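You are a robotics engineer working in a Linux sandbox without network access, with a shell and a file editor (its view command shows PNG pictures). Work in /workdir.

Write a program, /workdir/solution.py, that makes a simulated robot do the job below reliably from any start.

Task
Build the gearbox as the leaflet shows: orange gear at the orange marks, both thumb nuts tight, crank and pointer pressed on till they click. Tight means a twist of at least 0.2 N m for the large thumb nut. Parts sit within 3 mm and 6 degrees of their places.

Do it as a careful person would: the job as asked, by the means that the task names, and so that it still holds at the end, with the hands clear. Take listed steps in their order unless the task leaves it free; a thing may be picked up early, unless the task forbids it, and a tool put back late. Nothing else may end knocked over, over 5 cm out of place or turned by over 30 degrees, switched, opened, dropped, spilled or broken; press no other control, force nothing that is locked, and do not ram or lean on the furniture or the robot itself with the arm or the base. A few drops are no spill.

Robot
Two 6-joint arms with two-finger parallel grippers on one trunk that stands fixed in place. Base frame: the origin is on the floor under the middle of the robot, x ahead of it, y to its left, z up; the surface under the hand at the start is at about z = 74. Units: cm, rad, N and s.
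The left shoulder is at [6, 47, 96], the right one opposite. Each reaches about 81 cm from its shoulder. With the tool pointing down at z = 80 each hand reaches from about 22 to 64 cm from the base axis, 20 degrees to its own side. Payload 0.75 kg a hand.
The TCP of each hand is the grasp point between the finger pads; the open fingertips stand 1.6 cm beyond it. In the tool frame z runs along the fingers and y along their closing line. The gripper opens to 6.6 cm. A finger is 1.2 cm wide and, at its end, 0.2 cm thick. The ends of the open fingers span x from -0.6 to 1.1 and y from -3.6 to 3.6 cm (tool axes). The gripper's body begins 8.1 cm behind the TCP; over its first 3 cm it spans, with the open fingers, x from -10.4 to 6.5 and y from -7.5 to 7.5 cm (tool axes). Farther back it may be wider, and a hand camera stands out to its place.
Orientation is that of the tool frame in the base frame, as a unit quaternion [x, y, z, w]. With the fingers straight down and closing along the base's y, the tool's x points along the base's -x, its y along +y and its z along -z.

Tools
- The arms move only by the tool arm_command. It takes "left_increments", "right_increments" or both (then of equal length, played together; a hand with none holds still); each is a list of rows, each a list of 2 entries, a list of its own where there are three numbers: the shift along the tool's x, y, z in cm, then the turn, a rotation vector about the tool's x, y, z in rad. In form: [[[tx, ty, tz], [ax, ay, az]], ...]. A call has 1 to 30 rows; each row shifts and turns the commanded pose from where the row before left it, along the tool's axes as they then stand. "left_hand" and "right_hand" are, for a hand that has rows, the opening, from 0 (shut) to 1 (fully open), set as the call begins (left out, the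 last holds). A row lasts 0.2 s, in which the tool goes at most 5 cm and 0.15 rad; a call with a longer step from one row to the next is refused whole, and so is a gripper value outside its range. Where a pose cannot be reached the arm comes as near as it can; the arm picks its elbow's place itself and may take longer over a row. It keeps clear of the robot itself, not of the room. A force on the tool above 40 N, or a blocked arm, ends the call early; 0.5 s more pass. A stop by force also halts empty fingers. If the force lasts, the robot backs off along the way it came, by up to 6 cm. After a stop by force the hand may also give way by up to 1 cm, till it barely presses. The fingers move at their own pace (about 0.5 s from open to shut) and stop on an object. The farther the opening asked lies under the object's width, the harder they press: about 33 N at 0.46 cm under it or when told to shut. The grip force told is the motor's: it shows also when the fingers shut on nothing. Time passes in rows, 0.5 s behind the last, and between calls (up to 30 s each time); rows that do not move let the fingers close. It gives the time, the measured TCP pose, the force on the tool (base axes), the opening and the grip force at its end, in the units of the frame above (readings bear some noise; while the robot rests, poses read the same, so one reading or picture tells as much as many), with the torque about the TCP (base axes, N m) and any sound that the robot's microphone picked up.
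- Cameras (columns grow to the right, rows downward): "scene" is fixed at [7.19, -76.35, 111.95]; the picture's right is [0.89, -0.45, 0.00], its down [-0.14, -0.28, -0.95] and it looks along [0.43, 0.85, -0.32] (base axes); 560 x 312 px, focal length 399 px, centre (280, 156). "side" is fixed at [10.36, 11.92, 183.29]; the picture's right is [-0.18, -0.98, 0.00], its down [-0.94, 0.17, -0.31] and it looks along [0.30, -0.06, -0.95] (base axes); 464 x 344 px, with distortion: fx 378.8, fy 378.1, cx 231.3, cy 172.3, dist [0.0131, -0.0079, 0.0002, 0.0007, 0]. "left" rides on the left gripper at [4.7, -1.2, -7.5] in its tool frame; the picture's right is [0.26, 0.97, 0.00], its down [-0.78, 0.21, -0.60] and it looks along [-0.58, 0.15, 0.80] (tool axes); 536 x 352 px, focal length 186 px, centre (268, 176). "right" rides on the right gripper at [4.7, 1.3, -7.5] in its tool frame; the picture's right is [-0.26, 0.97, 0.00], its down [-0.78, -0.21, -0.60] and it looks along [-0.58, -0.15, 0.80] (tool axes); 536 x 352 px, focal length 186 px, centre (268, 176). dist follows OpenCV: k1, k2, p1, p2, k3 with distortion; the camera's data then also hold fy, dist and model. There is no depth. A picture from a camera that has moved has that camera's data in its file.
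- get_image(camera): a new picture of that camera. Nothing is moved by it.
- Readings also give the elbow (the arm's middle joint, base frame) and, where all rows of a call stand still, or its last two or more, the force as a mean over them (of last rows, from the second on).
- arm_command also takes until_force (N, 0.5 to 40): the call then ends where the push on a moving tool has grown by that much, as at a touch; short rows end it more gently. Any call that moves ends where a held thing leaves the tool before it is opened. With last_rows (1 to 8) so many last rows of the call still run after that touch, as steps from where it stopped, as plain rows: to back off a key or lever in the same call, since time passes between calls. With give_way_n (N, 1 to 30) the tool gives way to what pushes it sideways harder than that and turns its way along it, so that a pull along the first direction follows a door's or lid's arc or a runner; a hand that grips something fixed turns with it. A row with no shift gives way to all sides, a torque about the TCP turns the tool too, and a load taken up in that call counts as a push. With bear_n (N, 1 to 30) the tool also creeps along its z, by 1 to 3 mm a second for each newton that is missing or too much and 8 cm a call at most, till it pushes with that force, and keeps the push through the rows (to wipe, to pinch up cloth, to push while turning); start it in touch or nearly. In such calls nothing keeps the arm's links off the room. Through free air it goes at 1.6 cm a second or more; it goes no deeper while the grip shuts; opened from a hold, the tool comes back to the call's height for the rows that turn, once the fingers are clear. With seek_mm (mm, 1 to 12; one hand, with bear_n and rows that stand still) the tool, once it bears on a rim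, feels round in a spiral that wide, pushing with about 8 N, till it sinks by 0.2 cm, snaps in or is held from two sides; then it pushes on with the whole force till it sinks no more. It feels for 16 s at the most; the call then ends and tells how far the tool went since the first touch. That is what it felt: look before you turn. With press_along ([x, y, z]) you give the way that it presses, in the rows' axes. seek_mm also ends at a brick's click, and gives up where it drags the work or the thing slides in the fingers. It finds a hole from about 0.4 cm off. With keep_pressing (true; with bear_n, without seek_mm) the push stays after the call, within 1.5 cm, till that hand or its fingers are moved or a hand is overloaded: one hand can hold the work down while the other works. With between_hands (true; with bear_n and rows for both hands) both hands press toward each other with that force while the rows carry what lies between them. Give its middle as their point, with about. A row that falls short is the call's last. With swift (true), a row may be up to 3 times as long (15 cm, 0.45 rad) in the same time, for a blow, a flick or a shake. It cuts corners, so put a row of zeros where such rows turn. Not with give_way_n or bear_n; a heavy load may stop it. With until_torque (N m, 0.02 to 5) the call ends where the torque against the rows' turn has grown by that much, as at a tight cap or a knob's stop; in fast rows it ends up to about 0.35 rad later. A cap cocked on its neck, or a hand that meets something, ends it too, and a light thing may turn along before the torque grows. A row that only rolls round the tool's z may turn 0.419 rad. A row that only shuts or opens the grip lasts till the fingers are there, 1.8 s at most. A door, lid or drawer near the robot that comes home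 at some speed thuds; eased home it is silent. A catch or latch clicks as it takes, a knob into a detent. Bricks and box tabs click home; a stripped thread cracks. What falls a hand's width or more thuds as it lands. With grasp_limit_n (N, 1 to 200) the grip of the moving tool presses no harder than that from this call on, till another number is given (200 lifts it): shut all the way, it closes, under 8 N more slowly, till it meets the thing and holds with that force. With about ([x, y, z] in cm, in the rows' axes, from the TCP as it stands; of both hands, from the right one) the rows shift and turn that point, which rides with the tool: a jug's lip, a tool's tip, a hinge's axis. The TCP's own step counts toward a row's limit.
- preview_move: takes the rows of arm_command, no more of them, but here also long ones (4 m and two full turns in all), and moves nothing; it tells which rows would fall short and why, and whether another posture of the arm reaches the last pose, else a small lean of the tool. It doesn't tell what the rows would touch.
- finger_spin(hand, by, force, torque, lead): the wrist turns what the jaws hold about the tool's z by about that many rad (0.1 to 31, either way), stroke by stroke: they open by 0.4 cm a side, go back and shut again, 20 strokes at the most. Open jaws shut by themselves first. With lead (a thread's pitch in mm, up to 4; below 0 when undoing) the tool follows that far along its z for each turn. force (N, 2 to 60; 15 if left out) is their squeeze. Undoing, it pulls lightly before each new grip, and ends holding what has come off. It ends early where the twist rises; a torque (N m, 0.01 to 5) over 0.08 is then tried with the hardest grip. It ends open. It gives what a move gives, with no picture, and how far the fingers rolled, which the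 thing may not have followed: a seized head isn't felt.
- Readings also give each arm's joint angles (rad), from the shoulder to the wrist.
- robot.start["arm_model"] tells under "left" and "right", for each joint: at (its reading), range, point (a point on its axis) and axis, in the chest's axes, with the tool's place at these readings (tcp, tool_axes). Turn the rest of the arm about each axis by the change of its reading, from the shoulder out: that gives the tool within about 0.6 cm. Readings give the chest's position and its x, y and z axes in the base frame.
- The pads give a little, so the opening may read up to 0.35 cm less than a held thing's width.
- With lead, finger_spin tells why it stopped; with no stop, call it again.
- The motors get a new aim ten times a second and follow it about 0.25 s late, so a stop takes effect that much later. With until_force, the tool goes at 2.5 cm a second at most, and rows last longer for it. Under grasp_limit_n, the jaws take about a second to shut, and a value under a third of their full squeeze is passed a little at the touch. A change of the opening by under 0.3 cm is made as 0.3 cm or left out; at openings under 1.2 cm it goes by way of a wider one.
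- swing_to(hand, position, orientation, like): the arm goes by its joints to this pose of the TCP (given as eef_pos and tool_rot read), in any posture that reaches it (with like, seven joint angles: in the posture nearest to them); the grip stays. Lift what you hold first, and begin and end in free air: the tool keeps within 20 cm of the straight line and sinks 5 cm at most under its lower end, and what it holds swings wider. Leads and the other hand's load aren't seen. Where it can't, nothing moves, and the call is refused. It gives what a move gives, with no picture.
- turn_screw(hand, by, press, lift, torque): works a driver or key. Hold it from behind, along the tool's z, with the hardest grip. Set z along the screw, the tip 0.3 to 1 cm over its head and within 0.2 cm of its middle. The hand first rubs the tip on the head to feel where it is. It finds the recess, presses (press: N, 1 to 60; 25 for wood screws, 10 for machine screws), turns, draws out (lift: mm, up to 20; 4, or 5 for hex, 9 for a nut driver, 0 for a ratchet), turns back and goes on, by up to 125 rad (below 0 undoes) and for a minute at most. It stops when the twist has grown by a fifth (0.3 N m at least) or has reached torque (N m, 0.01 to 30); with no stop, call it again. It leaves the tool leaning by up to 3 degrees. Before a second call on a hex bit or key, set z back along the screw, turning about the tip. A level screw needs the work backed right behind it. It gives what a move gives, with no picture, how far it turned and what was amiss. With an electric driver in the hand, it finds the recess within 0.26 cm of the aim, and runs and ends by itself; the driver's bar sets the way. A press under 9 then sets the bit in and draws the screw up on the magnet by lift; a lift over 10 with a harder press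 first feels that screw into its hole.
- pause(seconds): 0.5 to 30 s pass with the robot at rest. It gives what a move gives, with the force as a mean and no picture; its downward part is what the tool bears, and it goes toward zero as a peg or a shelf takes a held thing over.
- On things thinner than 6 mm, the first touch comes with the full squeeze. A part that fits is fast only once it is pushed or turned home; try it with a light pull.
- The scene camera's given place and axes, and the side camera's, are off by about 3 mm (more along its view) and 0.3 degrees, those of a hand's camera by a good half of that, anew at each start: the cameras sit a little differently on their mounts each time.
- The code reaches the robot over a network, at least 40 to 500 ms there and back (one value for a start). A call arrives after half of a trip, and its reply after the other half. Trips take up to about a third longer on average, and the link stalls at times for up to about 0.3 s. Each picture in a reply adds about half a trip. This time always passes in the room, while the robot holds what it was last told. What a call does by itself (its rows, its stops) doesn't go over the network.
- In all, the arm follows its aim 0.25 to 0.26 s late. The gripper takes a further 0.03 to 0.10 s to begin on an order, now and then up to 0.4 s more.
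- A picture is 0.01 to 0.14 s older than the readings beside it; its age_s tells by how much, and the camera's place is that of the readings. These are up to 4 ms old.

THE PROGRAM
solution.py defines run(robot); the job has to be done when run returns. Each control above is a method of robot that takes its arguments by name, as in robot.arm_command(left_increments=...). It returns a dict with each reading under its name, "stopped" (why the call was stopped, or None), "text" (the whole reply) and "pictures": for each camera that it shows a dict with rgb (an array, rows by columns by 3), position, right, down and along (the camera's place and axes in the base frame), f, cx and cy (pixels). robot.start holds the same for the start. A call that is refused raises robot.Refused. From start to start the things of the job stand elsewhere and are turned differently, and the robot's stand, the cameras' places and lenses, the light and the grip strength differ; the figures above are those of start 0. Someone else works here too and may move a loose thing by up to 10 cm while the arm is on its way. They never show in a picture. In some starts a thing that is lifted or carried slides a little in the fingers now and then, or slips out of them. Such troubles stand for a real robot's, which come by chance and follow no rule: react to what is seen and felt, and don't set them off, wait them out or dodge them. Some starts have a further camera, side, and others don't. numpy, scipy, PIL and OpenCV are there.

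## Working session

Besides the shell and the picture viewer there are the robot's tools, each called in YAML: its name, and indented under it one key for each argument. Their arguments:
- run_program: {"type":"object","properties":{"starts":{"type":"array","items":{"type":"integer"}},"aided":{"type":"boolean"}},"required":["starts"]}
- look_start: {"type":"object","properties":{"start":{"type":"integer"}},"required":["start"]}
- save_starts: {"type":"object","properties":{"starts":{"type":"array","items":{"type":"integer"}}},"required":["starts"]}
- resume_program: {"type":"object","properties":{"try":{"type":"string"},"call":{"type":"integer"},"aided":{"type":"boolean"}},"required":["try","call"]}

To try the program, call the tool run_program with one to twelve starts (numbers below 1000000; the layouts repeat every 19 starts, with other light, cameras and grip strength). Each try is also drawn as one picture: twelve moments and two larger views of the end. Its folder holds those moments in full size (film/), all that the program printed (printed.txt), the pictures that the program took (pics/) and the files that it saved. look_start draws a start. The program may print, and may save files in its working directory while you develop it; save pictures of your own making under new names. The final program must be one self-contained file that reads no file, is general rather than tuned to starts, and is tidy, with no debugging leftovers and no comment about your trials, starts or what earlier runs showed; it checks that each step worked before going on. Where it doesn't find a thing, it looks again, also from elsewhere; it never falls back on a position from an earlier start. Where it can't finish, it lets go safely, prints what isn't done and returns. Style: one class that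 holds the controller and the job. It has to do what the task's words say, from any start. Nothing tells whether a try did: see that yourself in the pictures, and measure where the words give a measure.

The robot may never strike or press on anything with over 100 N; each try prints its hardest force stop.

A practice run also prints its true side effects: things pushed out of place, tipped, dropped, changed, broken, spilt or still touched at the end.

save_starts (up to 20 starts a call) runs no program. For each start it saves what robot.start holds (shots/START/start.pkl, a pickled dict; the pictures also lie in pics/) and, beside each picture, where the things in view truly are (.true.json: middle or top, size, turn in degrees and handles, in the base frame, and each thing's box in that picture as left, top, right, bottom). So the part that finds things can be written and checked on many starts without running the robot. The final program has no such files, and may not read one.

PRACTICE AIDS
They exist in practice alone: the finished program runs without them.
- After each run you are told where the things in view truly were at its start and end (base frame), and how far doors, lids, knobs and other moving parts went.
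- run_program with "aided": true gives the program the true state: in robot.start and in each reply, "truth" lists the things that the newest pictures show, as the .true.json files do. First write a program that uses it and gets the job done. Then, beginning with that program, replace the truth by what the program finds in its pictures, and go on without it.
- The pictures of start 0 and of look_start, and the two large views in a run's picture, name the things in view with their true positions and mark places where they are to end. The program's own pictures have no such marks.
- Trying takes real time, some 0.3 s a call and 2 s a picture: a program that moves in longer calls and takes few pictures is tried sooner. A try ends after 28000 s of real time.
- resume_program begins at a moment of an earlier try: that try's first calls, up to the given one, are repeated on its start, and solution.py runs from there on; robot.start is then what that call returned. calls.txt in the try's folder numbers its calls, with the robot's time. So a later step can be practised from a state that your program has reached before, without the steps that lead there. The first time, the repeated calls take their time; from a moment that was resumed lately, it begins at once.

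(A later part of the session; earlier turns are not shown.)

run_program:
  starts: [116,117,118,119,120,121,122,124,125,127,131,132]
  aided: true

```text
start 116: the program ran to its end; ended at 2261 s after 1262 calls; force stops 0; side effects: none; picture: runs/040_start116/film.png
truly, at the start (base frame, cm): gearbox base middle [48.1, -0.3, 79.0], turned -86.0 degrees; orange gear shaft middle [42.7, 35.1, 79.0], turned -158.0 degrees; blue gear shaft middle [49.1, 17.7, 78.2], turned -76.0 degrees; yellow gear shaft middle [30.9, 25.4, 77.8], turned -157.0 degrees; green gear shaft middle [65.0, 30.4, 78.6], turned 58.0 degrees; red-sealed bearing middle [49.5, -18.7, 75.3], turned -86.0 degrees; red-sealed bearing middle [49.9, -23.7, 75.3], turned -86.0 degrees; red-sealed bearing middle [50.2, -28.7, 75.3], turned -86.0 degrees; red-sealed bearing middle [50.6, -33.7, 75.3], turned -86.0 degrees; red-sealed bearing middle [43.3, -19.1, 75.3], turned -86.0 degrees; red-sealed bearing middle [43.7, -24.1, 75.3], turned -86.0 degrees; red-sealed bearing middle [44.0, -29.1, 75.3], turned -86.0 degrees; red-sealed bearing middle [44.4, -34.1, 75.3], turned -86.0 degrees; bearing bridge middle [56.5, -28.3, 75.8], turned -86.0 degrees; pillar sleeve middle [56.1, 9.8, 76.5], turned -129.0 degrees; pillar sleeve middle [49.5, 35.0, 76.9], turned 76.0 degrees
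truly, at the end (base frame, cm): gearbox base middle [47.9, -0.3, 79.0], turned -86.0 degrees; orange gear shaft middle [47.4, 5.6, 79.7], turned 169.0 degrees; blue gear shaft middle [47.7, 1.7, 78.8], turned -71.0 degrees; yellow gear shaft middle [48.0, -2.3, 78.8], turned 137.0 degrees; green gear shaft middle [48.3, -6.3, 79.6], turned 25.0 degrees; red-sealed bearing middle [47.4, 5.7, 76.0], turned -108.0 degrees; red-sealed bearing middle [48.0, -2.3, 76.0], turned -93.0 degrees; red-sealed bearing middle [47.4, 5.7, 82.0], turned 7.0 degrees; red-sealed bearing middle [48.0, -2.3, 82.0], turned -125.0 degrees; red-sealed bearing middle [47.7, 1.7, 76.0], turned -153.0 degrees; red-sealed bearing middle [48.3, -6.3, 76.0], turned 163.0 degrees; red-sealed bearing middle [47.7, 1.7, 82.0], turned -158.0 degrees; red-sealed bearing middle [48.3, -6.3, 82.0], turned -78.0 degrees; bearing bridge middle [47.8, -0.3, 81.6], turned -86.0 degrees; pillar sleeve middle [47.1, 9.9, 78.6], turned -109.0 degrees; pillar sleeve middle [48.6, -10.5, 78.6], turned 43.0 degrees
['OFF red-sealed bearing [0.8 0.4 0.1] tilt 0/0'] calls 118 cpu 21 missing [] leaflet True
Setback: the thumb nut slipped out of the fingers; trying again.

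start 117: the program ran to its end; ended at 2555 s after 1532 calls; force stops 0; side effects: none; picture: runs/040_start117/film.png
truly, at the start (base frame, cm): gearbox base middle [48.7, 4.9, 79.0], turned -109.0 degrees; orange gear shaft middle [37.9, 38.6, 78.6], turned 120.0 degrees; blue gear shaft middle [62.2, 35.9, 77.8], turned -36.0 degrees; yellow gear shaft middle [33.1, 26.2, 77.8], turned -35.0 degrees; green gear shaft middle [54.3, 54.9, 78.6], turned 179.0 degrees; red-sealed bearing middle [50.0, -13.5, 75.3], turned -90.0 degrees; red-sealed bearing middle [50.0, -18.5, 75.3], turned -90.0 degrees; red-sealed bearing middle [50.0, -23.5, 75.3], turned -90.0 degrees; red-sealed bearing middle [49.9, -28.5, 75.3], turned -90.0 degrees; red-sealed bearing middle [43.8, -13.5, 75.3], turned -90.0 degrees; red-sealed bearing middle [43.8, -18.5, 75.3], turned -90.0 degrees; red-sealed bearing middle [43.8, -23.5, 75.3], turned -90.0 degrees; red-sealed bearing middle [43.7, -28.5, 75.3], turned -90.0 degrees; bearing bridge middle [56.3, -23.6, 75.8], turned -90.0 degrees; pillar sleeve middle [46.3, 42.6, 76.9], turned 174.0 degrees; pillar sleeve middle [50.5, 43.1, 76.9], turned 75.0 degrees
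truly, at the end (base frame, cm): gearbox base middle [48.1, 5.3, 79.0], turned -107.0 degrees; orange gear shaft middle [49.8, 11.1, 79.6], turned 49.0 degrees; blue gear shaft middle [48.6, 7.3, 78.8], turned -46.0 degrees; yellow gear shaft middle [47.5, 3.4, 78.8], turned -21.0 degrees; green gear shaft middle [46.3, -0.4, 79.7], turned 117.0 degrees; red-sealed bearing middle [49.8, 11.1, 76.0], turned 72.0 degrees; red-sealed bearing middle [47.5, 3.4, 76.0], turned -44.0 degrees; red-sealed bearing middle [49.8, 11.1, 82.0], turned -25.0 degrees; red-sealed bearing middle [47.5, 3.4, 82.1], turned 5.0 degrees; red-sealed bearing middle [48.6, 7.3, 76.0], turned -37.0 degrees; red-sealed bearing middle [46.4, -0.4, 76.0], turned -89.0 degrees; red-sealed bearing middle [48.6, 7.3, 82.0], turned -19.0 degrees; red-sealed bearing middle [46.3, -0.4, 82.0], turned -107.0 degrees; bearing bridge middle [48.1, 5.4, 81.6], turned -107.0 degrees; pillar sleeve middle [45.1, -4.4, 78.6], turned 23.0 degrees; pillar sleeve middle [51.0, 15.1, 78.6], turned 15.0 degrees
['OFF pillar sleeve [-0.2  0.3 -0.6] tilt 2/0'] calls 115 cpu 21 missing [] leaflet True
Setback: the sleeve is not where it was; trying again.

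start 118: the program ran to its end; ended at 2303 s after 1280 calls; force stops 0; side effects: none; picture: runs/040_start118/film.png
truly, at the start (base frame, cm): gearbox base middle [45.6, 6.7, 79.0], turned -89.0 degrees; orange gear shaft middle [54.7, 8.9, 78.6], turned 99.0 degrees; blue gear shaft middle [33.3, 10.1, 77.8], turned -148.0 degrees; yellow gear shaft middle [57.3, 40.8, 78.2], turned 178.0 degrees; green gear shaft middle [41.1, 56.2, 78.6], turned -128.0 degrees; red-sealed bearing middle [47.0, -12.6, 75.3], turned -94.0 degrees; red-sealed bearing middle [46.6, -17.6, 75.3], turned -94.0 degrees; red-sealed bearing middle [46.2, -22.5, 75.3], turned -94.0 degrees; red-sealed bearing middle [45.9, -27.5, 75.3], turned -94.0 degrees; red-sealed bearing middle [40.8, -12.1, 75.3], turned -94.0 degrees; red-sealed bearing middle [40.4, -17.1, 75.3], turned -94.0 degrees; red-sealed bearing middle [40.1, -22.1, 75.3], turned -94.0 degrees; red-sealed bearing middle [39.7, -27.1, 75.3], turned -94.0 degrees; bearing bridge middle [52.5, -23.0, 75.8], turned -94.0 degrees; pillar sleeve middle [28.5, 28.8, 76.5], turned 40.0 degrees; pillar sleeve middle [61.4, 33.6, 76.5], turned 51.0 degrees
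truly, at the end (base frame, cm): gearbox base middle [45.5, 6.8, 79.0], turned -89.0 degrees; orange gear shaft middle [45.4, 12.8, 79.6], turned 85.0 degrees; blue gear shaft middle [45.5, 8.8, 78.9], turned -136.0 degrees; yellow gear shaft middle [45.6, 4.8, 78.8], turned 145.0 degrees; green gear shaft middle [45.6, 0.8, 79.6], turned 166.0 degrees; red-sealed bearing middle [45.5, 8.8, 76.0], turned -49.0 degrees; red-sealed bearing middle [45.6, 4.8, 76.0], turned -160.0 degrees; red-sealed bearing middle [45.5, 8.8, 82.0], turned -1.0 degrees; red-sealed bearing middle [45.6, 4.8, 82.0], turned -116.0 degrees; red-sealed bearing middle [45.4, 12.8, 76.0], turned 88.0 degrees; red-sealed bearing middle [45.7, 0.9, 76.0], turned -93.0 degrees; red-sealed bearing middle [45.4, 12.8, 82.0], turned -37.0 degrees; red-sealed bearing middle [45.7, 0.8, 82.0], turned -113.0 degrees; bearing bridge middle [45.5, 6.8, 81.6], turned -89.0 degrees; pillar sleeve middle [45.3, 17.1, 78.6], turned 73.0 degrees; pillar sleeve middle [45.7, -3.3, 78.6], turned 25.0 degrees
[] calls 118 cpu 25 missing [] leaflet True
Setback: the thumb nut is not where it was; trying again.

start 119: the program ran to its end; ended at 2525 s after 1247 calls; force stops 0; side effects: none; picture: runs/040_start119/film.png
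truly, at the start (base frame, cm): gearbox base middle [46.2, 1.4, 79.0], turned -91.0 degrees; orange gear shaft middle [56.0, 33.6, 79.0], turned 0.0 degrees; blue gear shaft middle [35.6, 18.0, 77.8], turned 173.0 degrees; yellow gear shaft middle [36.1, 9.5, 77.8], turned 166.0 degrees; green gear shaft middle [36.1, 37.8, 78.6], turned -24.0 degrees; red-sealed bearing middle [50.6, -18.6, 75.3], turned -93.0 degrees; red-sealed bearing middle [50.3, -23.5, 75.3], turned -93.0 degrees; red-sealed bearing middle [50.0, -28.5, 75.3], turned -93.0 degrees; red-sealed bearing middle [49.7, -33.5, 75.3], turned -93.0 degrees; red-sealed bearing middle [44.4, -18.2, 75.3], turned -93.0 degrees; red-sealed bearing middle [44.1, -23.2, 75.3], turned -93.0 degrees; red-sealed bearing middle [43.8, -28.2, 75.3], turned -93.0 degrees; red-sealed bearing middle [43.5, -33.2, 75.3], turned -93.0 degrees; bearing bridge middle [56.3, -28.9, 75.8], turned -93.0 degrees; pillar sleeve middle [64.0, 31.5, 76.5], turned -28.0 degrees; pillar sleeve middle [34.8, -6.4, 76.5], turned 58.0 degrees
truly, at the end (base frame, cm): gearbox base middle [45.6, 1.0, 79.0], turned -92.0 degrees; orange gear shaft middle [45.8, 7.0, 79.7], turned -34.0 degrees; blue gear shaft middle [45.6, 3.0, 78.8], turned 156.0 degrees; yellow gear shaft middle [45.5, -1.0, 78.9], turned 157.0 degrees; green gear shaft middle [45.3, -5.0, 79.7], turned 5.0 degrees; red-sealed bearing middle [45.6, 3.0, 76.0], turned -41.0 degrees; red-sealed bearing middle [45.3, -5.0, 76.0], turned 150.0 degrees; red-sealed bearing middle [45.6, 3.0, 82.0], turned -142.0 degrees; red-sealed bearing middle [45.3, -5.0, 82.0], turned 5.0 degrees; red-sealed bearing middle [45.8, 7.0, 76.0], turned -28.0 degrees; red-sealed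 bearing middle [45.5, -1.0, 76.0], turned -150.0 degrees; red-sealed bearing middle [45.8, 7.0, 82.1], turned -14.0 degrees; red-sealed bearing middle [45.5, -1.0, 82.0], turned -99.0 degrees; bearing bridge middle [45.5, 1.0, 81.6], turned -92.0 degrees; pillar sleeve middle [45.1, -9.2, 78.6], turned -59.0 degrees; pillar sleeve middle [46.0, 11.2, 78.6], turned 64.0 degrees
['OFF red-sealed bearing [-0.4 -1.   0. ] tilt 0/0', 'OFF red-sealed bearing [-0.5 -1.   0. ] tilt 0/0', 'OFF red-sealed bearing [-0.5 -1.   0. ] tilt 0/0', 'OFF red-sealed bearing [-0.5 -0.8  0. ] tilt 0/0', 'OFF red-sealed bearing [-0.6 -0.8  0.1] tilt 0/0', 'OFF pillar sleeve [ 0.4 -1.  -0. ] tilt 0/0', 'OFF bearing bridge [-0.7 -1.1  0.2] tilt 3/0', 'OFF orange gear shaft [ 0.5 -0.8  0. ] tilt 1/0'] calls 120 cpu 23 missing [] leaflet True
Setback: the sleeve slipped out of the fingers; trying again.
Setback: the bearing slipped out of the fingers; trying again.

start 120: the program ran to its end; ended at 3892 s after 1880 calls; force stops 0; side effects: none; picture: runs/040_start120/film.png
truly, at the start (base frame, cm): gearbox base middle [53.3, 15.2, 79.0], turned -88.0 degrees; orange gear shaft middle [60.3, 54.3, 79.0], turned 146.0 degrees; blue gear shaft middle [61.0, 39.0, 78.2], turned 172.0 degrees; yellow gear shaft middle [41.3, 61.4, 77.8], turned 2.0 degrees; green gear shaft middle [42.1, 26.5, 78.6], turned 54.0 degrees; red-sealed bearing middle [55.0, -3.2, 75.3], turned -89.0 degrees; red-sealed bearing middle [55.1, -8.2, 75.3], turned -89.0 degrees; red-sealed bearing middle [55.2, -13.2, 75.3], turned -89.0 degrees; red-sealed bearing middle [55.3, -18.2, 75.3], turned -89.0 degrees; red-sealed bearing middle [48.8, -3.3, 75.3], turned -89.0 degrees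; red-sealed bearing middle [48.9, -8.3, 75.3], turned -89.0 degrees; red-sealed bearing middle [49.0, -13.3, 75.3], turned -89.0 degrees; red-sealed bearing middle [49.1, -18.3, 75.3], turned -89.0 degrees; bearing bridge middle [61.5, -13.1, 75.8], turned -89.0 degrees; pillar sleeve middle [33.5, 31.3, 76.5], turned -36.0 degrees; pillar sleeve middle [53.1, 65.2, 76.5], turned -28.0 degrees
truly, at the end (base frame, cm): gearbox base middle [52.9, 15.4, 79.0], turned -93.0 degrees; orange gear shaft middle [53.2, 21.4, 79.7], turned 135.0 degrees; blue gear shaft middle [53.0, 17.4, 78.9], turned 148.0 degrees; yellow gear shaft middle [52.8, 13.4, 78.8], turned -71.0 degrees; green gear shaft middle [52.5, 9.4, 79.6], turned 41.0 degrees; red-sealed bearing middle [53.2, 21.4, 76.0], turned 49.0 degrees; red-sealed bearing middle [52.5, 9.4, 76.0], turned -76.0 degrees; red-sealed bearing middle [53.2, 21.4, 82.0], turned -13.0 degrees; red-sealed bearing middle [52.7, 13.4, 82.1], turned 15.0 degrees; red-sealed bearing middle [52.9, 17.4, 76.0], turned -68.0 degrees; red-sealed bearing middle [52.8, 13.4, 76.0], turned 32.0 degrees; red-sealed bearing middle [53.0, 17.4, 82.0], turned -15.0 degrees; red-sealed bearing middle [52.5, 9.4, 82.0], turned -67.0 degrees; bearing bridge middle [52.9, 15.4, 81.6], turned -94.0 degrees; pillar sleeve middle [53.4, 25.5, 78.6], turned 21.0 degrees; pillar sleeve middle [52.3, 5.2, 78.6], turned -115.0 degrees
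['OFF pillar sleeve [-1.1  0.4  0.2] tilt 0/0', 'OFF orange gear shaft [-0.9  0.4  0.2] tilt 1/0', 'OFF yellow gear shaft [-1.   0.3  0.1] tilt 1/0'] calls 123 cpu 23 missing [] leaflet True
Setback: the bearing slipped out of the fingers; trying again.
Setback: the bearing slipped out of the fingers; trying again.
Setback: the sleeve did not go down its stud; trying again.
Setback: the bridge is not where it was; trying again.
Setback: the thumb nut slipped out of the fingers; trying again.
Setback: the fingers did not get to the thumb nut; trying again.
Setback: the thumb nut did not get tight; trying again.
Setback: the thumb nut did not get tight; trying again.
Setback: the thumb nut did not get tight; trying again.
Setback: the thumb nut did not get tight; trying again.
Setback: the thumb nut did not get tight; trying again.
Setback: the thumb nut did not get tight; trying again.
FAILED step 15                               ~~~~~^^^^^^
  File "/tmp/gb.py", line 2196, in fit
    raise Unfinished(f'the {step.parts[0].name} could not be fitted')
gb.Unfinished: the thumb nut could not be fitted

start 121: the program ran to its end; ended at 3833 s after 1812 calls; force stops 0; side effects: none; picture: runs/040_start121/film.png
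truly, at the start (base frame, cm): gearbox base middle [50.3, 0.3, 79.0], turned -68.0 degrees; orange gear shaft middle [67.2, 41.7, 78.6], turned -104.0 degrees; blue gear shaft middle [32.6, 1.4, 77.8], turned 67.0 degrees; yellow gear shaft middle [56.4, 22.1, 78.2], turned 27.0 degrees; green gear shaft middle [31.3, 31.1, 78.6], turned -41.0 degrees; red-sealed bearing middle [48.5, -18.6, 75.3], turned -87.0 degrees; red-sealed bearing middle [48.8, -23.5, 75.3], turned -87.0 degrees; red-sealed bearing middle [49.1, -28.5, 75.3], turned -87.0 degrees; red-sealed bearing middle [49.4, -33.5, 75.3], turned -87.0 degrees; red-sealed bearing middle [42.3, -18.9, 75.3], turned -87.0 degrees; red-sealed bearing middle [42.6, -23.9, 75.3], turned -87.0 degrees; red-sealed bearing middle [42.9, -28.9, 75.3], turned -87.0 degrees; red-sealed bearing middle [43.2, -33.9, 75.3], turned -87.0 degrees; bearing bridge middle [55.4, -28.2, 75.8], turned -87.0 degrees; pillar sleeve middle [66.8, 24.2, 76.5], turned -118.0 degrees; pillar sleeve middle [37.3, 8.8, 76.5], turned -8.0 degrees
truly, at the end (base frame, cm): gearbox base middle [50.6, 0.2, 79.0], turned -70.0 degrees; orange gear shaft middle [48.6, 5.8, 79.7], turned -124.0 degrees; blue gear shaft middle [49.9, 2.1, 78.9], turned 70.0 degrees; yellow gear shaft middle [51.4, -1.6, 78.9], turned 33.0 degrees; green gear shaft middle [52.7, -5.4, 79.7], turned 29.0 degrees; red-sealed bearing middle [48.6, 5.8, 76.0], turned -19.0 degrees; red-sealed bearing middle [51.4, -1.6, 76.0], turned -105.0 degrees; red-sealed bearing middle [48.6, 5.8, 82.0], turned -7.0 degrees; red-sealed bearing middle [51.4, -1.7, 82.0], turned -17.0 degrees; red-sealed bearing middle [50.0, 2.1, 76.0], turned -33.0 degrees; red-sealed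 bearing middle [52.7, -5.4, 76.0], turned 157.0 degrees; red-sealed bearing middle [49.9, 2.1, 82.1], turned -23.0 degrees; red-sealed bearing middle [52.8, -5.4, 82.0], turned -20.0 degrees; bearing bridge middle [50.6, 0.2, 81.6], turned -69.0 degrees; pillar sleeve middle [54.2, -9.3, 78.6], turned -145.0 degrees; pillar sleeve middle [47.0, 9.8, 78.6], turned -8.0 degrees
['OFF pillar sleeve [ 0.9 -1.  -0. ] tilt 1/0', 'OFF orange gear shaft [ 1.2 -0.8 -0. ] tilt 0/0', 'OFF yellow gear shaft [ 0.9 -0.8  0. ] tilt 0/0', 'OFF green gear shaft [ 0.9 -0.3 -0.1] tilt 0/0'] calls 118 cpu 23 missing [] leaflet True
Setback: the bearing slipped out of the fingers; trying again.
Setback: the thumb nut slipped out of the fingers; trying again.
Setback: the thumb nut did not get tight; trying again.
Setback: the thumb nut did not get tight; trying again.
Setback: the thumb nut did not get tight; trying again.
Setback: the thumb nut did not get tight; trying again.
Setback: the thumb nut did not get tight; trying again.
Setback: the thumb nut did not get tight; trying again.
Setback: the thumb nut did not get tight; trying again.
FAILED step 15                               ~~~~~^^^^^^
  File "/tmp/gb.py", line 2196, in fit
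    raise Unfinished(f'the {step.parts[0].name} could not be fitted')
gb.Unfinished: the thumb nut could not be fitted

start 122: the program ran to its end; ended at 2263 s after 1307 calls; force stops 0; side effects: none; picture: runs/040_start122/film.png
truly, at the start (base frame, cm): gearbox base middle [49.8, -1.1, 79.0], turned -81.0 degrees; orange gear shaft middle [32.1, 22.3, 78.6], turned 34.0 degrees; blue gear shaft middle [36.8, 6.2, 77.8], turned 50.0 degrees; yellow gear shaft middle [64.9, 35.6, 77.8], turned 116.0 degrees; green gear shaft middle [57.5, 23.1, 79.0], turned 108.0 degrees; red-sealed bearing middle [50.3, -18.4, 75.3], turned -89.0 degrees; red-sealed bearing middle [50.4, -23.4, 75.3], turned -89.0 degrees; red-sealed bearing middle [50.4, -28.4, 75.3], turned -89.0 degrees; red-sealed bearing middle [50.5, -33.4, 75.3], turned -89.0 degrees; red-sealed bearing middle [44.1, -18.5, 75.3], turned -89.0 degrees; red-sealed bearing middle [44.2, -23.5, 75.3], turned -89.0 degrees; red-sealed bearing middle [44.2, -28.5, 75.3], turned -89.0 degrees; red-sealed bearing middle [44.3, -33.5, 75.3], turned -89.0 degrees; bearing bridge middle [56.7, -28.3, 75.8], turned -89.0 degrees; pillar sleeve middle [40.0, 27.5, 76.9], turned 57.0 degrees; pillar sleeve middle [31.6, 37.2, 76.5], turned 85.0 degrees
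truly, at the end (base frame, cm): gearbox base middle [49.5, -1.1, 79.0], turned -81.0 degrees; orange gear shaft middle [48.5, 4.8, 79.6], turned 62.0 degrees; blue gear shaft middle [49.2, 0.8, 78.8], turned 50.0 degrees; yellow gear shaft middle [49.8, -3.1, 78.9], turned 72.0 degrees; green gear shaft middle [50.4, -7.0, 79.6], turned 111.0 degrees; red-sealed bearing middle [48.6, 4.8, 76.0], turned -127.0 degrees; red-sealed bearing middle [49.8, -3.1, 76.0], turned -79.0 degrees; red-sealed bearing middle [48.6, 4.8, 82.0], turned 1.0 degrees; red-sealed bearing middle [49.8, -3.1, 82.0], turned -121.0 degrees; red-sealed bearing middle [49.1, 0.8, 76.0], turned -132.0 degrees; red-sealed bearing middle [50.5, -7.1, 76.0], turned 154.0 degrees; red-sealed bearing middle [49.2, 0.8, 82.0], turned -129.0 degrees; red-sealed bearing middle [50.4, -7.1, 82.0], turned 3.0 degrees; bearing bridge middle [49.5, -1.1, 81.6], turned -81.0 degrees; pillar sleeve middle [47.9, 8.9, 78.6], turned 48.0 degrees; pillar sleeve middle [51.1, -11.2, 78.6], turned 59.0 degrees
[] calls 122 cpu 24 missing [] leaflet True
Setback: the bearing slipped out of the fingers; trying again.

start 124: the program ran to its end; ended at 2275 s after 1322 calls; force stops 0; side effects: none; picture: runs/040_start124/film.png
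truly, at the start (base frame, cm): gearbox base middle [44.8, 14.1, 79.0], turned -83.0 degrees; orange gear shaft middle [60.9, 50.9, 78.6], turned 21.0 degrees; blue gear shaft middle [69.3, 46.1, 77.8], turned -61.0 degrees; yellow gear shaft middle [34.6, 46.7, 77.8], turned -68.0 degrees; green gear shaft middle [32.2, 56.6, 78.6], turned 143.0 degrees; red-sealed bearing middle [48.8, -3.4, 75.3], turned -87.0 degrees; red-sealed bearing middle [49.0, -8.3, 75.3], turned -87.0 degrees; red-sealed bearing middle [49.2, -13.3, 75.3], turned -87.0 degrees; red-sealed bearing middle [49.5, -18.3, 75.3], turned -87.0 degrees; red-sealed bearing middle [42.6, -3.6, 75.3], turned -87.0 degrees; red-sealed bearing middle [42.8, -8.6, 75.3], turned -87.0 degrees; red-sealed bearing middle [43.1, -13.6, 75.3], turned -87.0 degrees; red-sealed bearing middle [43.3, -18.6, 75.3], turned -87.0 degrees; bearing bridge middle [55.5, -13.0, 75.8], turned -87.0 degrees; pillar sleeve middle [33.5, 19.3, 76.5], turned -11.0 degrees; pillar sleeve middle [54.0, 15.2, 76.5], turned 14.0 degrees
truly, at the end (base frame, cm): gearbox base middle [44.3, 14.2, 79.0], turned -85.0 degrees; orange gear shaft middle [43.7, 20.2, 79.6], turned -21.0 degrees; blue gear shaft middle [44.1, 16.2, 78.8], turned -83.0 degrees; yellow gear shaft middle [44.4, 12.2, 78.8], turned -116.0 degrees; green gear shaft middle [44.7, 8.2, 79.6], turned 73.0 degrees; red-sealed bearing middle [44.1, 16.2, 76.0], turned -5.0 degrees; red-sealed bearing middle [43.7, 20.2, 82.0], turned -3.0 degrees; red-sealed bearing middle [44.7, 8.2, 76.0], turned -79.0 degrees; red-sealed bearing middle [44.4, 12.2, 82.0], turned -159.0 degrees; red-sealed bearing middle [43.7, 20.2, 76.0], turned -6.0 degrees; red-sealed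 bearing middle [44.4, 12.2, 76.0], turned -60.0 degrees; red-sealed bearing middle [44.1, 16.2, 82.0], turned -4.0 degrees; red-sealed bearing middle [44.7, 8.2, 82.0], turned -115.0 degrees; bearing bridge middle [44.2, 14.2, 81.6], turned -85.0 degrees; pillar sleeve middle [43.4, 24.4, 78.6], turned -21.0 degrees; pillar sleeve middle [45.1, 4.0, 78.6], turned -12.0 degrees
[] calls 118 cpu 21 missing [] leaflet True
Setback: the bearing is not where it was; trying again.

start 125: the program ran to its end; ended at 3956 s after 2084 calls; force stops 0; side effects: none; picture: runs/040_start125/film.png
truly, at the start (base frame, cm): gearbox base middle [53.9, 9.4, 79.0], turned -105.0 degrees; orange gear shaft middle [55.9, 55.4, 78.6], turned 139.0 degrees; blue gear shaft middle [58.4, 31.7, 78.2], turned 176.0 degrees; yellow gear shaft middle [44.2, 58.9, 77.8], turned 17.0 degrees; green gear shaft middle [39.1, 29.0, 78.6], turned 130.0 degrees; red-sealed bearing middle [54.0, -8.5, 75.3], turned -90.0 degrees; red-sealed bearing middle [54.0, -13.5, 75.3], turned -90.0 degrees; red-sealed bearing middle [54.0, -18.5, 75.3], turned -90.0 degrees; red-sealed bearing middle [54.0, -23.5, 75.3], turned -90.0 degrees; red-sealed bearing middle [47.8, -8.5, 75.3], turned -90.0 degrees; red-sealed bearing middle [47.8, -13.5, 75.3], turned -90.0 degrees; red-sealed bearing middle [47.8, -18.5, 75.3], turned -90.0 degrees; red-sealed bearing middle [47.8, -23.5, 75.3], turned -90.0 degrees; bearing bridge middle [60.3, -18.5, 75.8], turned -90.0 degrees; pillar sleeve middle [40.1, 20.5, 76.5], turned 83.0 degrees; pillar sleeve middle [41.5, 7.4, 76.5], turned -7.0 degrees
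truly, at the end (base frame, cm): gearbox base middle [53.6, 9.6, 79.0], turned -106.0 degrees; orange gear shaft middle [55.2, 15.3, 79.7], turned 60.0 degrees; blue gear shaft middle [54.1, 11.5, 78.9], turned 176.0 degrees; yellow gear shaft middle [53.0, 7.6, 78.9], turned -86.0 degrees; green gear shaft middle [51.7, 3.7, 79.7], turned 78.0 degrees; red-sealed bearing middle [55.2, 15.3, 76.0], turned 31.0 degrees; red-sealed bearing middle [54.1, 11.5, 76.0], turned 39.0 degrees; red-sealed bearing middle [55.2, 15.3, 82.0], turned -26.0 degrees; red-sealed bearing middle [52.6, 4.3, 83.0], turned -18.0 degrees; red-sealed bearing middle [51.9, 3.8, 76.0], turned -143.0 degrees; red-sealed bearing middle [53.0, 7.6, 76.0], turned -50.0 degrees; red-sealed bearing middle [53.0, 7.6, 82.0], turned -55.0 degrees; red-sealed bearing middle [54.1, 11.5, 82.0], turned -81.0 degrees; bearing bridge middle [53.6, 9.5, 81.6], turned -106.0 degrees; pillar sleeve middle [56.4, 19.3, 78.6], turned 55.0 degrees; pillar sleeve middle [50.7, -0.2, 78.6], turned -22.0 degrees
['OFF red-sealed bearing [-0.3 -0.2 -0.7] tilt 2/0', 'OFF pillar sleeve [-0.6 -1.  -0.3] tilt 1/0', 'MISSING orange gear shaft [55.9, 55.4, 78.6] t0', 'OFF blue gear shaft [-0.3 -1.   0. ] tilt 1/0'] calls 196 cpu 57 missing ['orange gear', 'crank'] leaflet True
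Setback: the bearing is not where it was; trying again.
Setback: the bearing slipped out of the fingers; trying again.
Setback: the fingers missed the bearing; trying again.
Setback: the fingers missed the bearing; trying again.
Setback: the fingers missed the bearing; trying again.
Setback: the bearing is not where it was; trying again.
Setback: the bearing is not where it was; trying again.
Setback: the bearing is not where it was; trying again.
FAILED step 14  False
                        ~~~~~~~~~~~~^^^^^^^^^^^^^^^^^^^^^^^
  File "/tmp/gb.py", line 2130, in pick_up
    raise Unfinished(f'no {parts[0].name} was found')
gb.Unfinished: no bearing was found

start 127: the program ran to its end; ended at 2413 s after 1193 calls; force stops 0; side effects: none; picture: runs/040_start127/film.png
truly, at the start (base frame, cm): gearbox base middle [43.8, -5.6, 79.0], turned -83.0 degrees; orange gear shaft middle [49.9, 27.5, 79.0], turned 162.0 degrees; blue gear shaft middle [27.9, 31.0, 77.8], turned 91.0 degrees; yellow gear shaft middle [48.7, 42.0, 77.8], turned 123.0 degrees; green gear shaft middle [32.2, 42.4, 78.6], turned 154.0 degrees; red-sealed bearing middle [46.4, -24.5, 75.3], turned -100.0 degrees; red-sealed bearing middle [45.5, -29.5, 75.3], turned -100.0 degrees; red-sealed bearing middle [44.6, -34.4, 75.3], turned -100.0 degrees; red-sealed bearing middle [43.7, -39.3, 75.3], turned -100.0 degrees; red-sealed bearing middle [40.3, -23.4, 75.3], turned -100.0 degrees; red-sealed bearing middle [39.4, -28.4, 75.3], turned -100.0 degrees; red-sealed bearing middle [38.5, -33.3, 75.3], turned -100.0 degrees; red-sealed bearing middle [37.6, -38.2, 75.3], turned -100.0 degrees; bearing bridge middle [50.8, -35.5, 75.8], turned -100.0 degrees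; pillar sleeve middle [22.3, 22.2, 76.5], turned 88.0 degrees; pillar sleeve middle [30.1, 20.1, 76.5], turned -60.0 degrees
truly, at the end (base frame, cm): gearbox base middle [43.6, -5.8, 79.0], turned -84.0 degrees; orange gear shaft middle [42.9, 0.1, 79.6], turned 118.0 degrees; blue gear shaft middle [43.3, -3.8, 78.8], turned -143.0 degrees; yellow gear shaft middle [43.8, -7.8, 78.8], turned 26.0 degrees; green gear shaft middle [44.2, -11.8, 79.7], turned 30.0 degrees; red-sealed bearing middle [43.3, -3.8, 76.0], turned -128.0 degrees; red-sealed bearing middle [44.2, -11.8, 76.0], turned 159.0 degrees; red-sealed bearing middle [43.3, -3.8, 82.0], turned -114.0 degrees; red-sealed bearing middle [44.2, -11.8, 82.0], turned -96.0 degrees; red-sealed bearing middle [43.0, 0.1, 76.0], turned -92.0 degrees; red-sealed bearing middle [43.8, -7.8, 76.0], turned -151.0 degrees; red-sealed bearing middle [42.9, 0.1, 82.0], turned -122.0 degrees; red-sealed bearing middle [43.8, -7.8, 82.0], turned -71.0 degrees; bearing bridge middle [43.5, -5.8, 81.6], turned -84.0 degrees; pillar sleeve middle [44.6, -16.0, 78.6], turned 6.0 degrees; pillar sleeve middle [42.5, 4.3, 78.6], turned -68.0 degrees
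[] calls 118 cpu 24 missing [] leaflet True
Setback: the blue gear slipped out of the fingers; trying again.
Setback: the fingers missed the blue gear; trying again.
Setback: the thumb nut is not where it was; trying again.
Setback: the fingers did not get to the thumb nut; trying again.

start 131: the program ran to its end; ended at 2685 s after 1391 calls; force stops 0; side effects: none; picture: runs/040_start131/film.png
truly, at the start (base frame, cm): gearbox base middle [49.0, 4.5, 79.0], turned -98.0 degrees; orange gear shaft middle [35.1, 12.6, 78.6], turned 132.0 degrees; blue gear shaft middle [52.1, 39.9, 78.2], turned 77.0 degrees; yellow gear shaft middle [47.3, 56.0, 77.8], turned 152.0 degrees; green gear shaft middle [31.2, 3.5, 78.6], turned -69.0 degrees; red-sealed bearing middle [49.2, -13.1, 75.3], turned -91.0 degrees; red-sealed bearing middle [49.1, -18.1, 75.3], turned -91.0 degrees; red-sealed bearing middle [49.1, -23.1, 75.3], turned -91.0 degrees; red-sealed bearing middle [49.0, -28.1, 75.3], turned -91.0 degrees; red-sealed bearing middle [43.0, -13.0, 75.3], turned -91.0 degrees; red-sealed bearing middle [42.9, -18.0, 75.3], turned -91.0 degrees; red-sealed bearing middle [42.9, -23.0, 75.3], turned -91.0 degrees; red-sealed bearing middle [42.8, -28.0, 75.3], turned -91.0 degrees; bearing bridge middle [55.4, -23.1, 75.8], turned -91.0 degrees; pillar sleeve middle [45.5, 43.0, 76.9], turned 69.0 degrees; pillar sleeve middle [40.2, 43.0, 76.9], turned -31.0 degrees
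truly, at the end (base frame, cm): gearbox base middle [48.1, 4.3, 79.0], turned -97.0 degrees; orange gear shaft middle [48.9, 10.2, 79.6], turned 68.0 degrees; blue gear shaft middle [48.4, 6.2, 78.8], turned 91.0 degrees; yellow gear shaft middle [47.9, 2.3, 78.8], turned 176.0 degrees; green gear shaft middle [47.4, -1.7, 79.6], turned -73.0 degrees; red-sealed bearing middle [48.9, 10.2, 76.0], turned 129.0 degrees; red-sealed bearing middle [47.9, 2.3, 76.0], turned -68.0 degrees; red-sealed bearing middle [48.9, 10.2, 82.0], turned -16.0 degrees; red-sealed bearing middle [47.9, 2.3, 82.0], turned 2.0 degrees; red-sealed bearing middle [48.4, 6.2, 76.0], turned -1.0 degrees; red-sealed bearing middle [47.4, -1.7, 76.0], turned -60.0 degrees; red-sealed bearing middle [48.4, 6.2, 82.0], turned 0.0 degrees; red-sealed bearing middle [47.4, -1.7, 82.1], turned -18.0 degrees; bearing bridge middle [48.1, 4.3, 81.6], turned -97.0 degrees; pillar sleeve middle [49.4, 14.4, 78.6], turned 14.0 degrees; pillar sleeve middle [46.9, -5.9, 78.6], turned -69.0 degrees
['MISSING yellow gear shaft [47.3, 56.0, 77.8] t0'] calls 118 cpu 25 missing [] leaflet True
Setback: the bearing slipped out of the fingers; trying again.

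start 132: the program ran to its end; ended at 2715 s after 1493 calls; force stops 0; side effects: none; picture: runs/040_start132/film.png
truly, at the start (base frame, cm): gearbox base middle [49.0, 1.0, 79.0], turned -91.0 degrees; orange gear shaft middle [57.0, 20.4, 79.0], turned -75.0 degrees; blue gear shaft middle [29.9, 46.7, 77.8], turned -11.0 degrees; yellow gear shaft middle [64.7, 34.6, 77.8], turned 177.0 degrees; green gear shaft middle [32.7, 28.5, 78.6], turned -13.0 degrees; red-sealed bearing middle [49.8, -18.2, 75.3], turned -94.0 degrees; red-sealed bearing middle [49.5, -23.2, 75.3], turned -94.0 degrees; red-sealed bearing middle [49.2, -28.2, 75.3], turned -94.0 degrees; red-sealed bearing middle [48.9, -33.2, 75.3], turned -94.0 degrees; red-sealed bearing middle [43.6, -17.8, 75.3], turned -94.0 degrees; red-sealed bearing middle [43.3, -22.8, 75.3], turned -94.0 degrees; red-sealed bearing middle [43.0, -27.8, 75.3], turned -94.0 degrees; red-sealed bearing middle [42.7, -32.8, 75.3], turned -94.0 degrees; bearing bridge middle [55.5, -28.6, 75.8], turned -94.0 degrees; pillar sleeve middle [60.1, 49.2, 76.5], turned 179.0 degrees; pillar sleeve middle [53.0, 22.0, 76.9], turned -155.0 degrees
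truly, at the end (base frame, cm): gearbox base middle [48.9, 0.9, 79.0], turned -92.0 degrees; orange gear shaft middle [49.1, 6.9, 79.7], turned -70.0 degrees; blue gear shaft middle [49.0, 2.9, 78.8], turned -152.0 degrees; yellow gear shaft middle [48.9, -1.1, 78.8], turned 150.0 degrees; green gear shaft middle [48.8, -5.1, 79.6], turned -21.0 degrees; red-sealed bearing middle [49.1, 6.9, 76.0], turned -115.0 degrees; red-sealed bearing middle [48.9, -1.1, 76.0], turned -137.0 degrees; red-sealed bearing middle [49.1, 6.9, 82.0], turned -49.0 degrees; red-sealed bearing middle [48.9, -1.1, 82.1], turned -42.0 degrees; red-sealed bearing middle [49.0, 2.9, 76.0], turned -161.0 degrees; red-sealed bearing middle [48.8, -5.1, 76.0], turned 153.0 degrees; red-sealed bearing middle [49.0, 2.9, 82.0], turned 171.0 degrees; red-sealed bearing middle [48.8, -5.1, 82.0], turned -99.0 degrees; bearing bridge middle [48.9, 0.9, 81.6], turned -92.0 degrees; pillar sleeve middle [48.6, -9.4, 78.6], turned 129.0 degrees; pillar sleeve middle [49.2, 11.1, 78.6], turned -173.0 degrees
[] calls 118 cpu 27 missing [] leaflet True
Setback: the bearing slipped out of the fingers; trying again.
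Setback: the bearing slipped out of the fingers; trying again.
Setback: the green gear did not go into its bearing; trying again.
Setback: the green gear did not go into its bearing; trying again.
```

```bash
cd /workdir/runs; for d in 040_*; do echo "$d $(grep -c DONE $d/log.txt) $(grep END $d/log.txt | cut -c1-80) W: $(grep WRENCH $d/log.txt | awk '{print $4}' | head -8 | paste -sd' ')"; done; grep -h "NUT" 040_start116/log.txt | sed -E 's/^\[[^]]*\] NUT //; s/ +/ /g' | cut -c1-900
```

```text
040_start116 19 [1262 2261s] END [] cpu 80 W: 0.433 0.41
040_start117 19 [1532 2555s] END [] cpu 99 W: 0.327 0.337
040_start118 19 [1280 2302s] END [] cpu 83 W: 0.39 0.413
040_start119 19 [1247 2525s] END [] cpu 84 W: 0.324 0.289
040_start120 15 [1880 3892s] END [] cpu 110 W: 
040_start121 15 [1812 3833s] END [] cpu 109 W: 
040_start122 19 [1307 2263s] END [] cpu 86 W: 0.341 0.336
040_start124 19 [1322 2275s] END [] cpu 84 W: 0.285 0.264
040_start125 14 [2084 3956s] END [] cpu 290 W: 
040_start127 19 [1193 2413s] END [] cpu 85 W: 0.341 0.348
040_start131 19 [1391 2684s] END [] cpu 93 W: 0.392 0.407
040_start132 19 [1493 2714s] END [] cpu 98 W: 0.326 0.34
fwd twist [-0.1, -0.12, 0.4] F [-4.4 2.6 5. ] q [0.723, 0.838, 0.0, 0.986, 0.023, 1.335, 2.363] open 2.51 grip 33.2
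fwd twist [0.05, 0.06, 0.4] F [-4.3 1.6 4. ] q [0.723, 0.838, 0.0, 0.986, 0.024, 1.332, 2.281] open 2.51 grip 32.9
fwd twist [0.09, 0.09, 0.36] F [ 0.6 -1.3 8.4] q [0.721, 0.843, 0.0, 0.976, 0.026, 1.337, 2.199] open 2.51 grip 33.1
fwd twist [-0.02, -0.04, 0.35] F [-4.4 2.2 4.1] q [0.721, 0.843, 0.0, 0.977, 0.028, 1.335, 2.115] open 2.51 grip 32.9
back twist [-0.08, -0.03, 0.18] F [-5.1 2.8 2.4] q [0.721, 0.843, 0.0, 0.977, 0.028, 1.337, 2.11] open 2.51 grip 33.0
back twist [-0.16, -0.14, 0.04] F [-5.4 4.4 3.2] q [0.721, 0.845, 0.0, 0.974, 0.026, 1.34, 2.11] open 2.51 grip 33.4
back twist [-0.13, -0.25, 0.08] F [-6.2 3.5 3.2] q [0.721, 0.845, 0.0, 0.972, 0.026, 1.34, 2.11] open 2.51 grip 33.1
back twist [0.05, -0.04, -0.03] F [-2.3 2. 4.9] q [0.723, 0.845, 0.0, 0.972, 0.026, 1.34, 2.11] open 2.51 grip 32.7
back twist [0.04, -0.01, -0.06] F [-3.5 2.6 5.1] q [0.721, 0.845, 0.0, 0.972, 0.026, 1.34, 2.11] open 2.51 grip 33.1
back twist [-0.17, -0.04, -0.27] F [-5.9 3.8 2.4] q [0.723, 0.846, 0.0, 0.97, 0.024, 1.344, 2.112] open 2.51 grip 33.0
back twist [-0.03, 0.19, -0.19] F [-5.3 3.6 3.7] q [0.723, 0.846, 0.0, 0.969, 0.024, 1.344, 2.114] open 2.51 grip 32.4
back twist [0.06, 0.19, -0.39] F [-2.3 1.8 5. ] q [0.723, 0.846, 0.0, 0.969, 0.024, 1.344, 2.115] open 2.51 grip 32.9
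back twist [0.11, 0.21, -0.33] F [-0.4 0. 6.7] q [0.723, 0.846, 0.0, 0.969, 0.024, 1.344, 2.117] open 2.51 grip 32.9
back twist [0.03, 0.19, -0.39] F [0.1 0.8 6.6] q [0.723, 0.846, 0.0, 0.969, 0.024, 1.344, 2.119] open 2.51 grip 32.9
back twist [0.05, 0.19, -0.38] F [-1.4 1. 7.6] q [0.723, 0.846, 0.0, 0.97, 0.024, 1.342, 2.121] open 2.51 grip 33.1
back twist [0.07, 0.12, -0.41] F [-1.1 0.2 7. ] q [0.723, 0.846, 0.0, 0.97, 0.024, 1.342, 2.129] open 2.51 grip 33.6
back twist [0.01, 0.14, -0.36] F [-0.7 0. 7.5] q [0.723, 0.846, 0.0, 0.97, 0.024, 1.342, 2.131] open 2.51 grip 33.6
back twist [0.03, 0.2, -0.33] F [-0.8 1.1 6.6] q [0.723, 0.846, 0.0, 0.97, 0.026, 1.342, 2.133] open 2.51 grip 33.0
back twist [0.04, 0.18, -0.39] F [-1.1 0.3 6.7] q [0.723, 0.846, 0.0, 0.97, 0.026, 1.342, 2.135] open 2.51 grip 32.7
back twist [0.0, 0.1, -0.43] F [-1.1 0.6 7. ] q [0.723, 0.846, 0.0, 0.97, 0.026, 1.34, 2.143] open 2.51 grip 32.8
until 0.2 free False twist [-0.06, -0.05, -0.42] F [-2. 1.5 -2. ] q [0.723, 0.836, 0.0, 0.988, 0.024, 1.33, 2.389] open 2.51 grip 32.7
until 0.25 free True twist [-0.02, -0.04, 0.43] F [-6.9 3.6 4. ] q [0.721, 0.852, 0.0, 0.958, 0.026, 1.349, 1.74] open 2.51 grip 32.6
until 0.3 free False twist [-0.07, -0.33, -0.19] F [-2. 2.4 -1. ] q [0.723, 0.838, 0.0, 0.983, 0.026, 1.333, 2.313] open 2.51 grip 33.4
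until 0.35 free True twist [0.03, -0.03, 0.47] F [-3.3 2.2 2.4] q [0.719, 0.852, 0.0, 0.963, 0.026, 1.346, 1.731] open 2.54 grip 33.0
until 0.45 free True twist [-0.04, -0.1, 0.4] F [-6. 3.6 3.3] q [0.721, 0.848, 0.0, 0.965, 0.023, 1.344, 1.745] open 2.51 grip 32.8
spin 'time: 2248.2\nleft_eef_pos: [47.2, 10.15, 84.54]\nleft_tool_rot: [-0.448, 0.894, 0.005, -0.01]\nleft_wrist_force: [2.2, -2.3, 0.6]\nleft_mean force: [1.13, -0.8, -0.06]\nleft_torque: [0.07, -0.01, 0.05]\nleft_opening: 6.53\nleft_grasp_force: 0.0\nleft_joint angles: [0.724, 0.846, 0.0, 0.958, 0.017, 1.354, 1.648]\nleft_elbow: [25.8, 29.49, 111.39]\nright_eef_pos: [29.19, -45.03, 97.94]\nright_tool_rot: [-0.114, 0.993, -0.027, -0.018]\nright_wrist_force: [0.9, -0.1, 0.0]\nright_mean force: [-0.1, 0.04, -0.05]\nright_torque: [-0.03, -0.01, -0.01]\nright_opening: 2.81\nright_grasp_force: 0.0\nright_joint angles: [0.131, -0.354, 0.0, 2.206, -0.054, 1.326, -0.084]\nright_elbow: [1.21, -47.6, 126.2]\nchest position: [-0.0, 0.02, 96.0]\nchest axes: [[1.0, 0.0, 0.0], [0.0, 1.0, 0.0], [0.0, 0.0, 1.0]]\nfingers rolled: 0.803\nstrokes: 2'
```

```bash
cd /workdir/runs; ls -l --time-style=+%H:%M 040_start*/log.txt 040_start116/s00.pkl 040_start132/s00.pkl 040_start125/film.png | awk '{print $6,$7}' | paste -sd' '; for d in 040_*; do echo "$d $(grep 'NUT fwd' $d/log.txt | sed -E 's/.*twist \[[^,]*,[^,]*, ([^]]*)\].*/\1/' | paste -sd' ') | $(grep 'NUT back' $d/log.txt | sed -E 's/.*twist \[[^,]*,[^,]*, ([^]]*)\].*/\1/' | tail -5 | paste -sd' ') | $(grep 'NUT until' $d/log.txt | sed -E 's/.*until ([0-9.]*) free (.).*/\1\2/' | paste -sd' ') $(grep 'NUT spin' $d/log.txt | sed -E 's/.*chest axes[^a-z]*n//' | cut -c1-100)"; done
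```

```text
15:41 040_start116/log.txt 14:08 040_start116/s00.pkl 15:46 040_start117/log.txt 15:40 040_start118/log.txt 15:53 040_start119/log.txt 17:40 040_start120/log.txt 18:31 040_start121/log.txt 15:46 040_start122/log.txt 15:34 040_start124/log.txt 00:00 040_start125/film.png 15:15 040_start125/log.txt 15:52 040_start127/log.txt 15:48 040_start131/log.txt 16:03 040_start132/log.txt 14:08 040_start132/s00.pkl
040_start116 0.4 0.4 0.36 0.35 | -0.41 -0.36 -0.33 -0.39 -0.43 | 0.2F 0.25T 0.3F 0.35T 0.45T fingers rolled: 0.803\nstrokes: 2'
040_start117 0.25 0.28 0.34 0.33 | -0.19 -0.27 -0.18 -0.18 -0.22 | 0.2F 0.25F 0.3F 0.35T 0.45T fingers rolled: 0.803\nstrokes: 1'
040_start118 0.4 0.28 0.37 0.39 | -0.34 -0.36 -0.36 -0.41 -0.25 | 0.2T 0.25T 0.3T 0.35T 0.45T fingers rolled: 0.803\nstrokes: 1'
040_start119 0.31 0.39 0.33 0.23 | -0.3 -0.23 -0.34 -0.3 -0.27 | 0.2F 0.25F 0.3T 0.35T 0.45T fingers rolled: 0.803\nstrokes: 1'
040_start120  |  |  
040_start121  |  |  
040_start122 0.38 0.34 0.31 0.31 | -0.27 -0.33 -0.3 -0.26 -0.33 | 0.2F 0.25F 0.3F 0.35T 0.45T fingers rolled: 0.803\nstrokes: 1'
040_start124 0.19 0.32 0.35 0.24 | -0.29 -0.26 -0.22 -0.25 -0.23 | 0.2F 0.25F 0.3T 0.35T 0.45T fingers rolled: 0.803\nstrokes: 1'
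040_start125  |  |  
040_start127 0.36 0.38 0.39 0.34 | -0.27 -0.26 -0.2 -0.31 -0.27 | 0.2F 0.25F 0.3F 0.35T 0.45T 
040_start131 0.4 0.36 0.45 0.49 | -0.29 -0.25 -0.3 -0.24 -0.3 | 0.2F 0.25F 0.3T 0.35T 0.45T fingers rolled: 0.803\nstrokes: 1'
040_start132 0.28 0.28 0.33 0.34 | -0.18 -0.23 -0.19 -0.3 -0.24 | 0.2F 0.25F 0.3T 0.35T 0.45T fingers rolled: 0.803\nstrokes: 1'
```

```bash
cd /workdir/tools; for s in 120 121; do echo "== $s"; awk '/=== STEP 15/{p=1} p' ../runs/040_start$s/log.txt | grep -E "STEP|TAKE|strokes|RELEASE|RETRY|PRINT|arm_command|DESYNC" | sed -E 's/^\[([0-9]+) [0-9]+s\] +/\1 /; s/ +/ /g; s/\[ /[/g; s/\| est.*true/true/; s/the commanded pose.*//' | cut -c1-130 | head -16; done
```

```text
== 120
1117 === STEP 15 thumb nut
1117 TAKE thumb nut right cost 2.51 grip 0.0 final False at [39.9 -19.4 74.6] tilt 2
1128 !! arm_command stopped in row 5 (right hand): the held thing left the tool; 
1128 PRINT Setback: the thumb nut slipped out of the fingers; trying again.
1138 TAKE thumb nut right cost 2.64 grip 0.0 final False at [42.6 -17.4 74.6] tilt 1
1143 DESYNC right 0.009 0.85
1151 PRINT Setback: the fingers did not get to the thumb nut; trying again.
1151 TAKE thumb nut right cost 2.68 grip 0.0 final False at [42.6 -17.4 74.4] tilt 0
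1175 RELEASE thumb nut in base [13.82 -19.43 0.09] axis [0.005 -0.008] true None
1178 TAKE thumb nut left cost 0.0 grip 0.0 final True at [32.1 2.1 74.7] tilt 1
1205 RELEASE thumb nut in base [-10.23 -0.1 9.17] axis [0.003 -0.014] true None
1208 strokes left [0. 190. 200.]
1315 PRINT Setback: the thumb nut did not get tight; trying again.
1320 RETRY thumb nut lost False stayed True
1320 strokes left [0. 190. 200.]
1424 PRINT Setback: the thumb nut did not get tight; trying again.
== 121
822 === STEP 15 thumb nut
822 TAKE thumb nut right cost 2.71 grip 0.0 final False at [32.5 -28.4 74.5] tilt 1
832 !! arm_command stopped in row 9 (right hand): the held thing left the tool; 
832 PRINT Setback: the thumb nut slipped out of the fingers; trying again.
841 TAKE thumb nut right cost 2.95 grip 0.0 final False at [28.3 -30. 74.1] tilt 0
862 RELEASE thumb nut in base [-9.11 -16.58 -0.14] axis [0. -0.002] true None
865 TAKE thumb nut left cost 0.17 grip 8.0 final True at [32. 2. 74.5] tilt 1
890 RELEASE thumb nut in base [-10.23 -0.04 9.44] axis [0.002 -0.002] true None
893 strokes left [0. 230. 200.]
998 PRINT Setback: the thumb nut did not get tight; trying again.
1003 RETRY thumb nut lost False stayed True
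1003 strokes left [0. 230. 200.]
1127 PRINT Setback: the thumb nut did not get tight; trying again.
1132 RETRY thumb nut lost False stayed True
1132 strokes left [0. 230. 200.]
1254 PRINT Setback: the thumb nut did not get tight; trying again.
```

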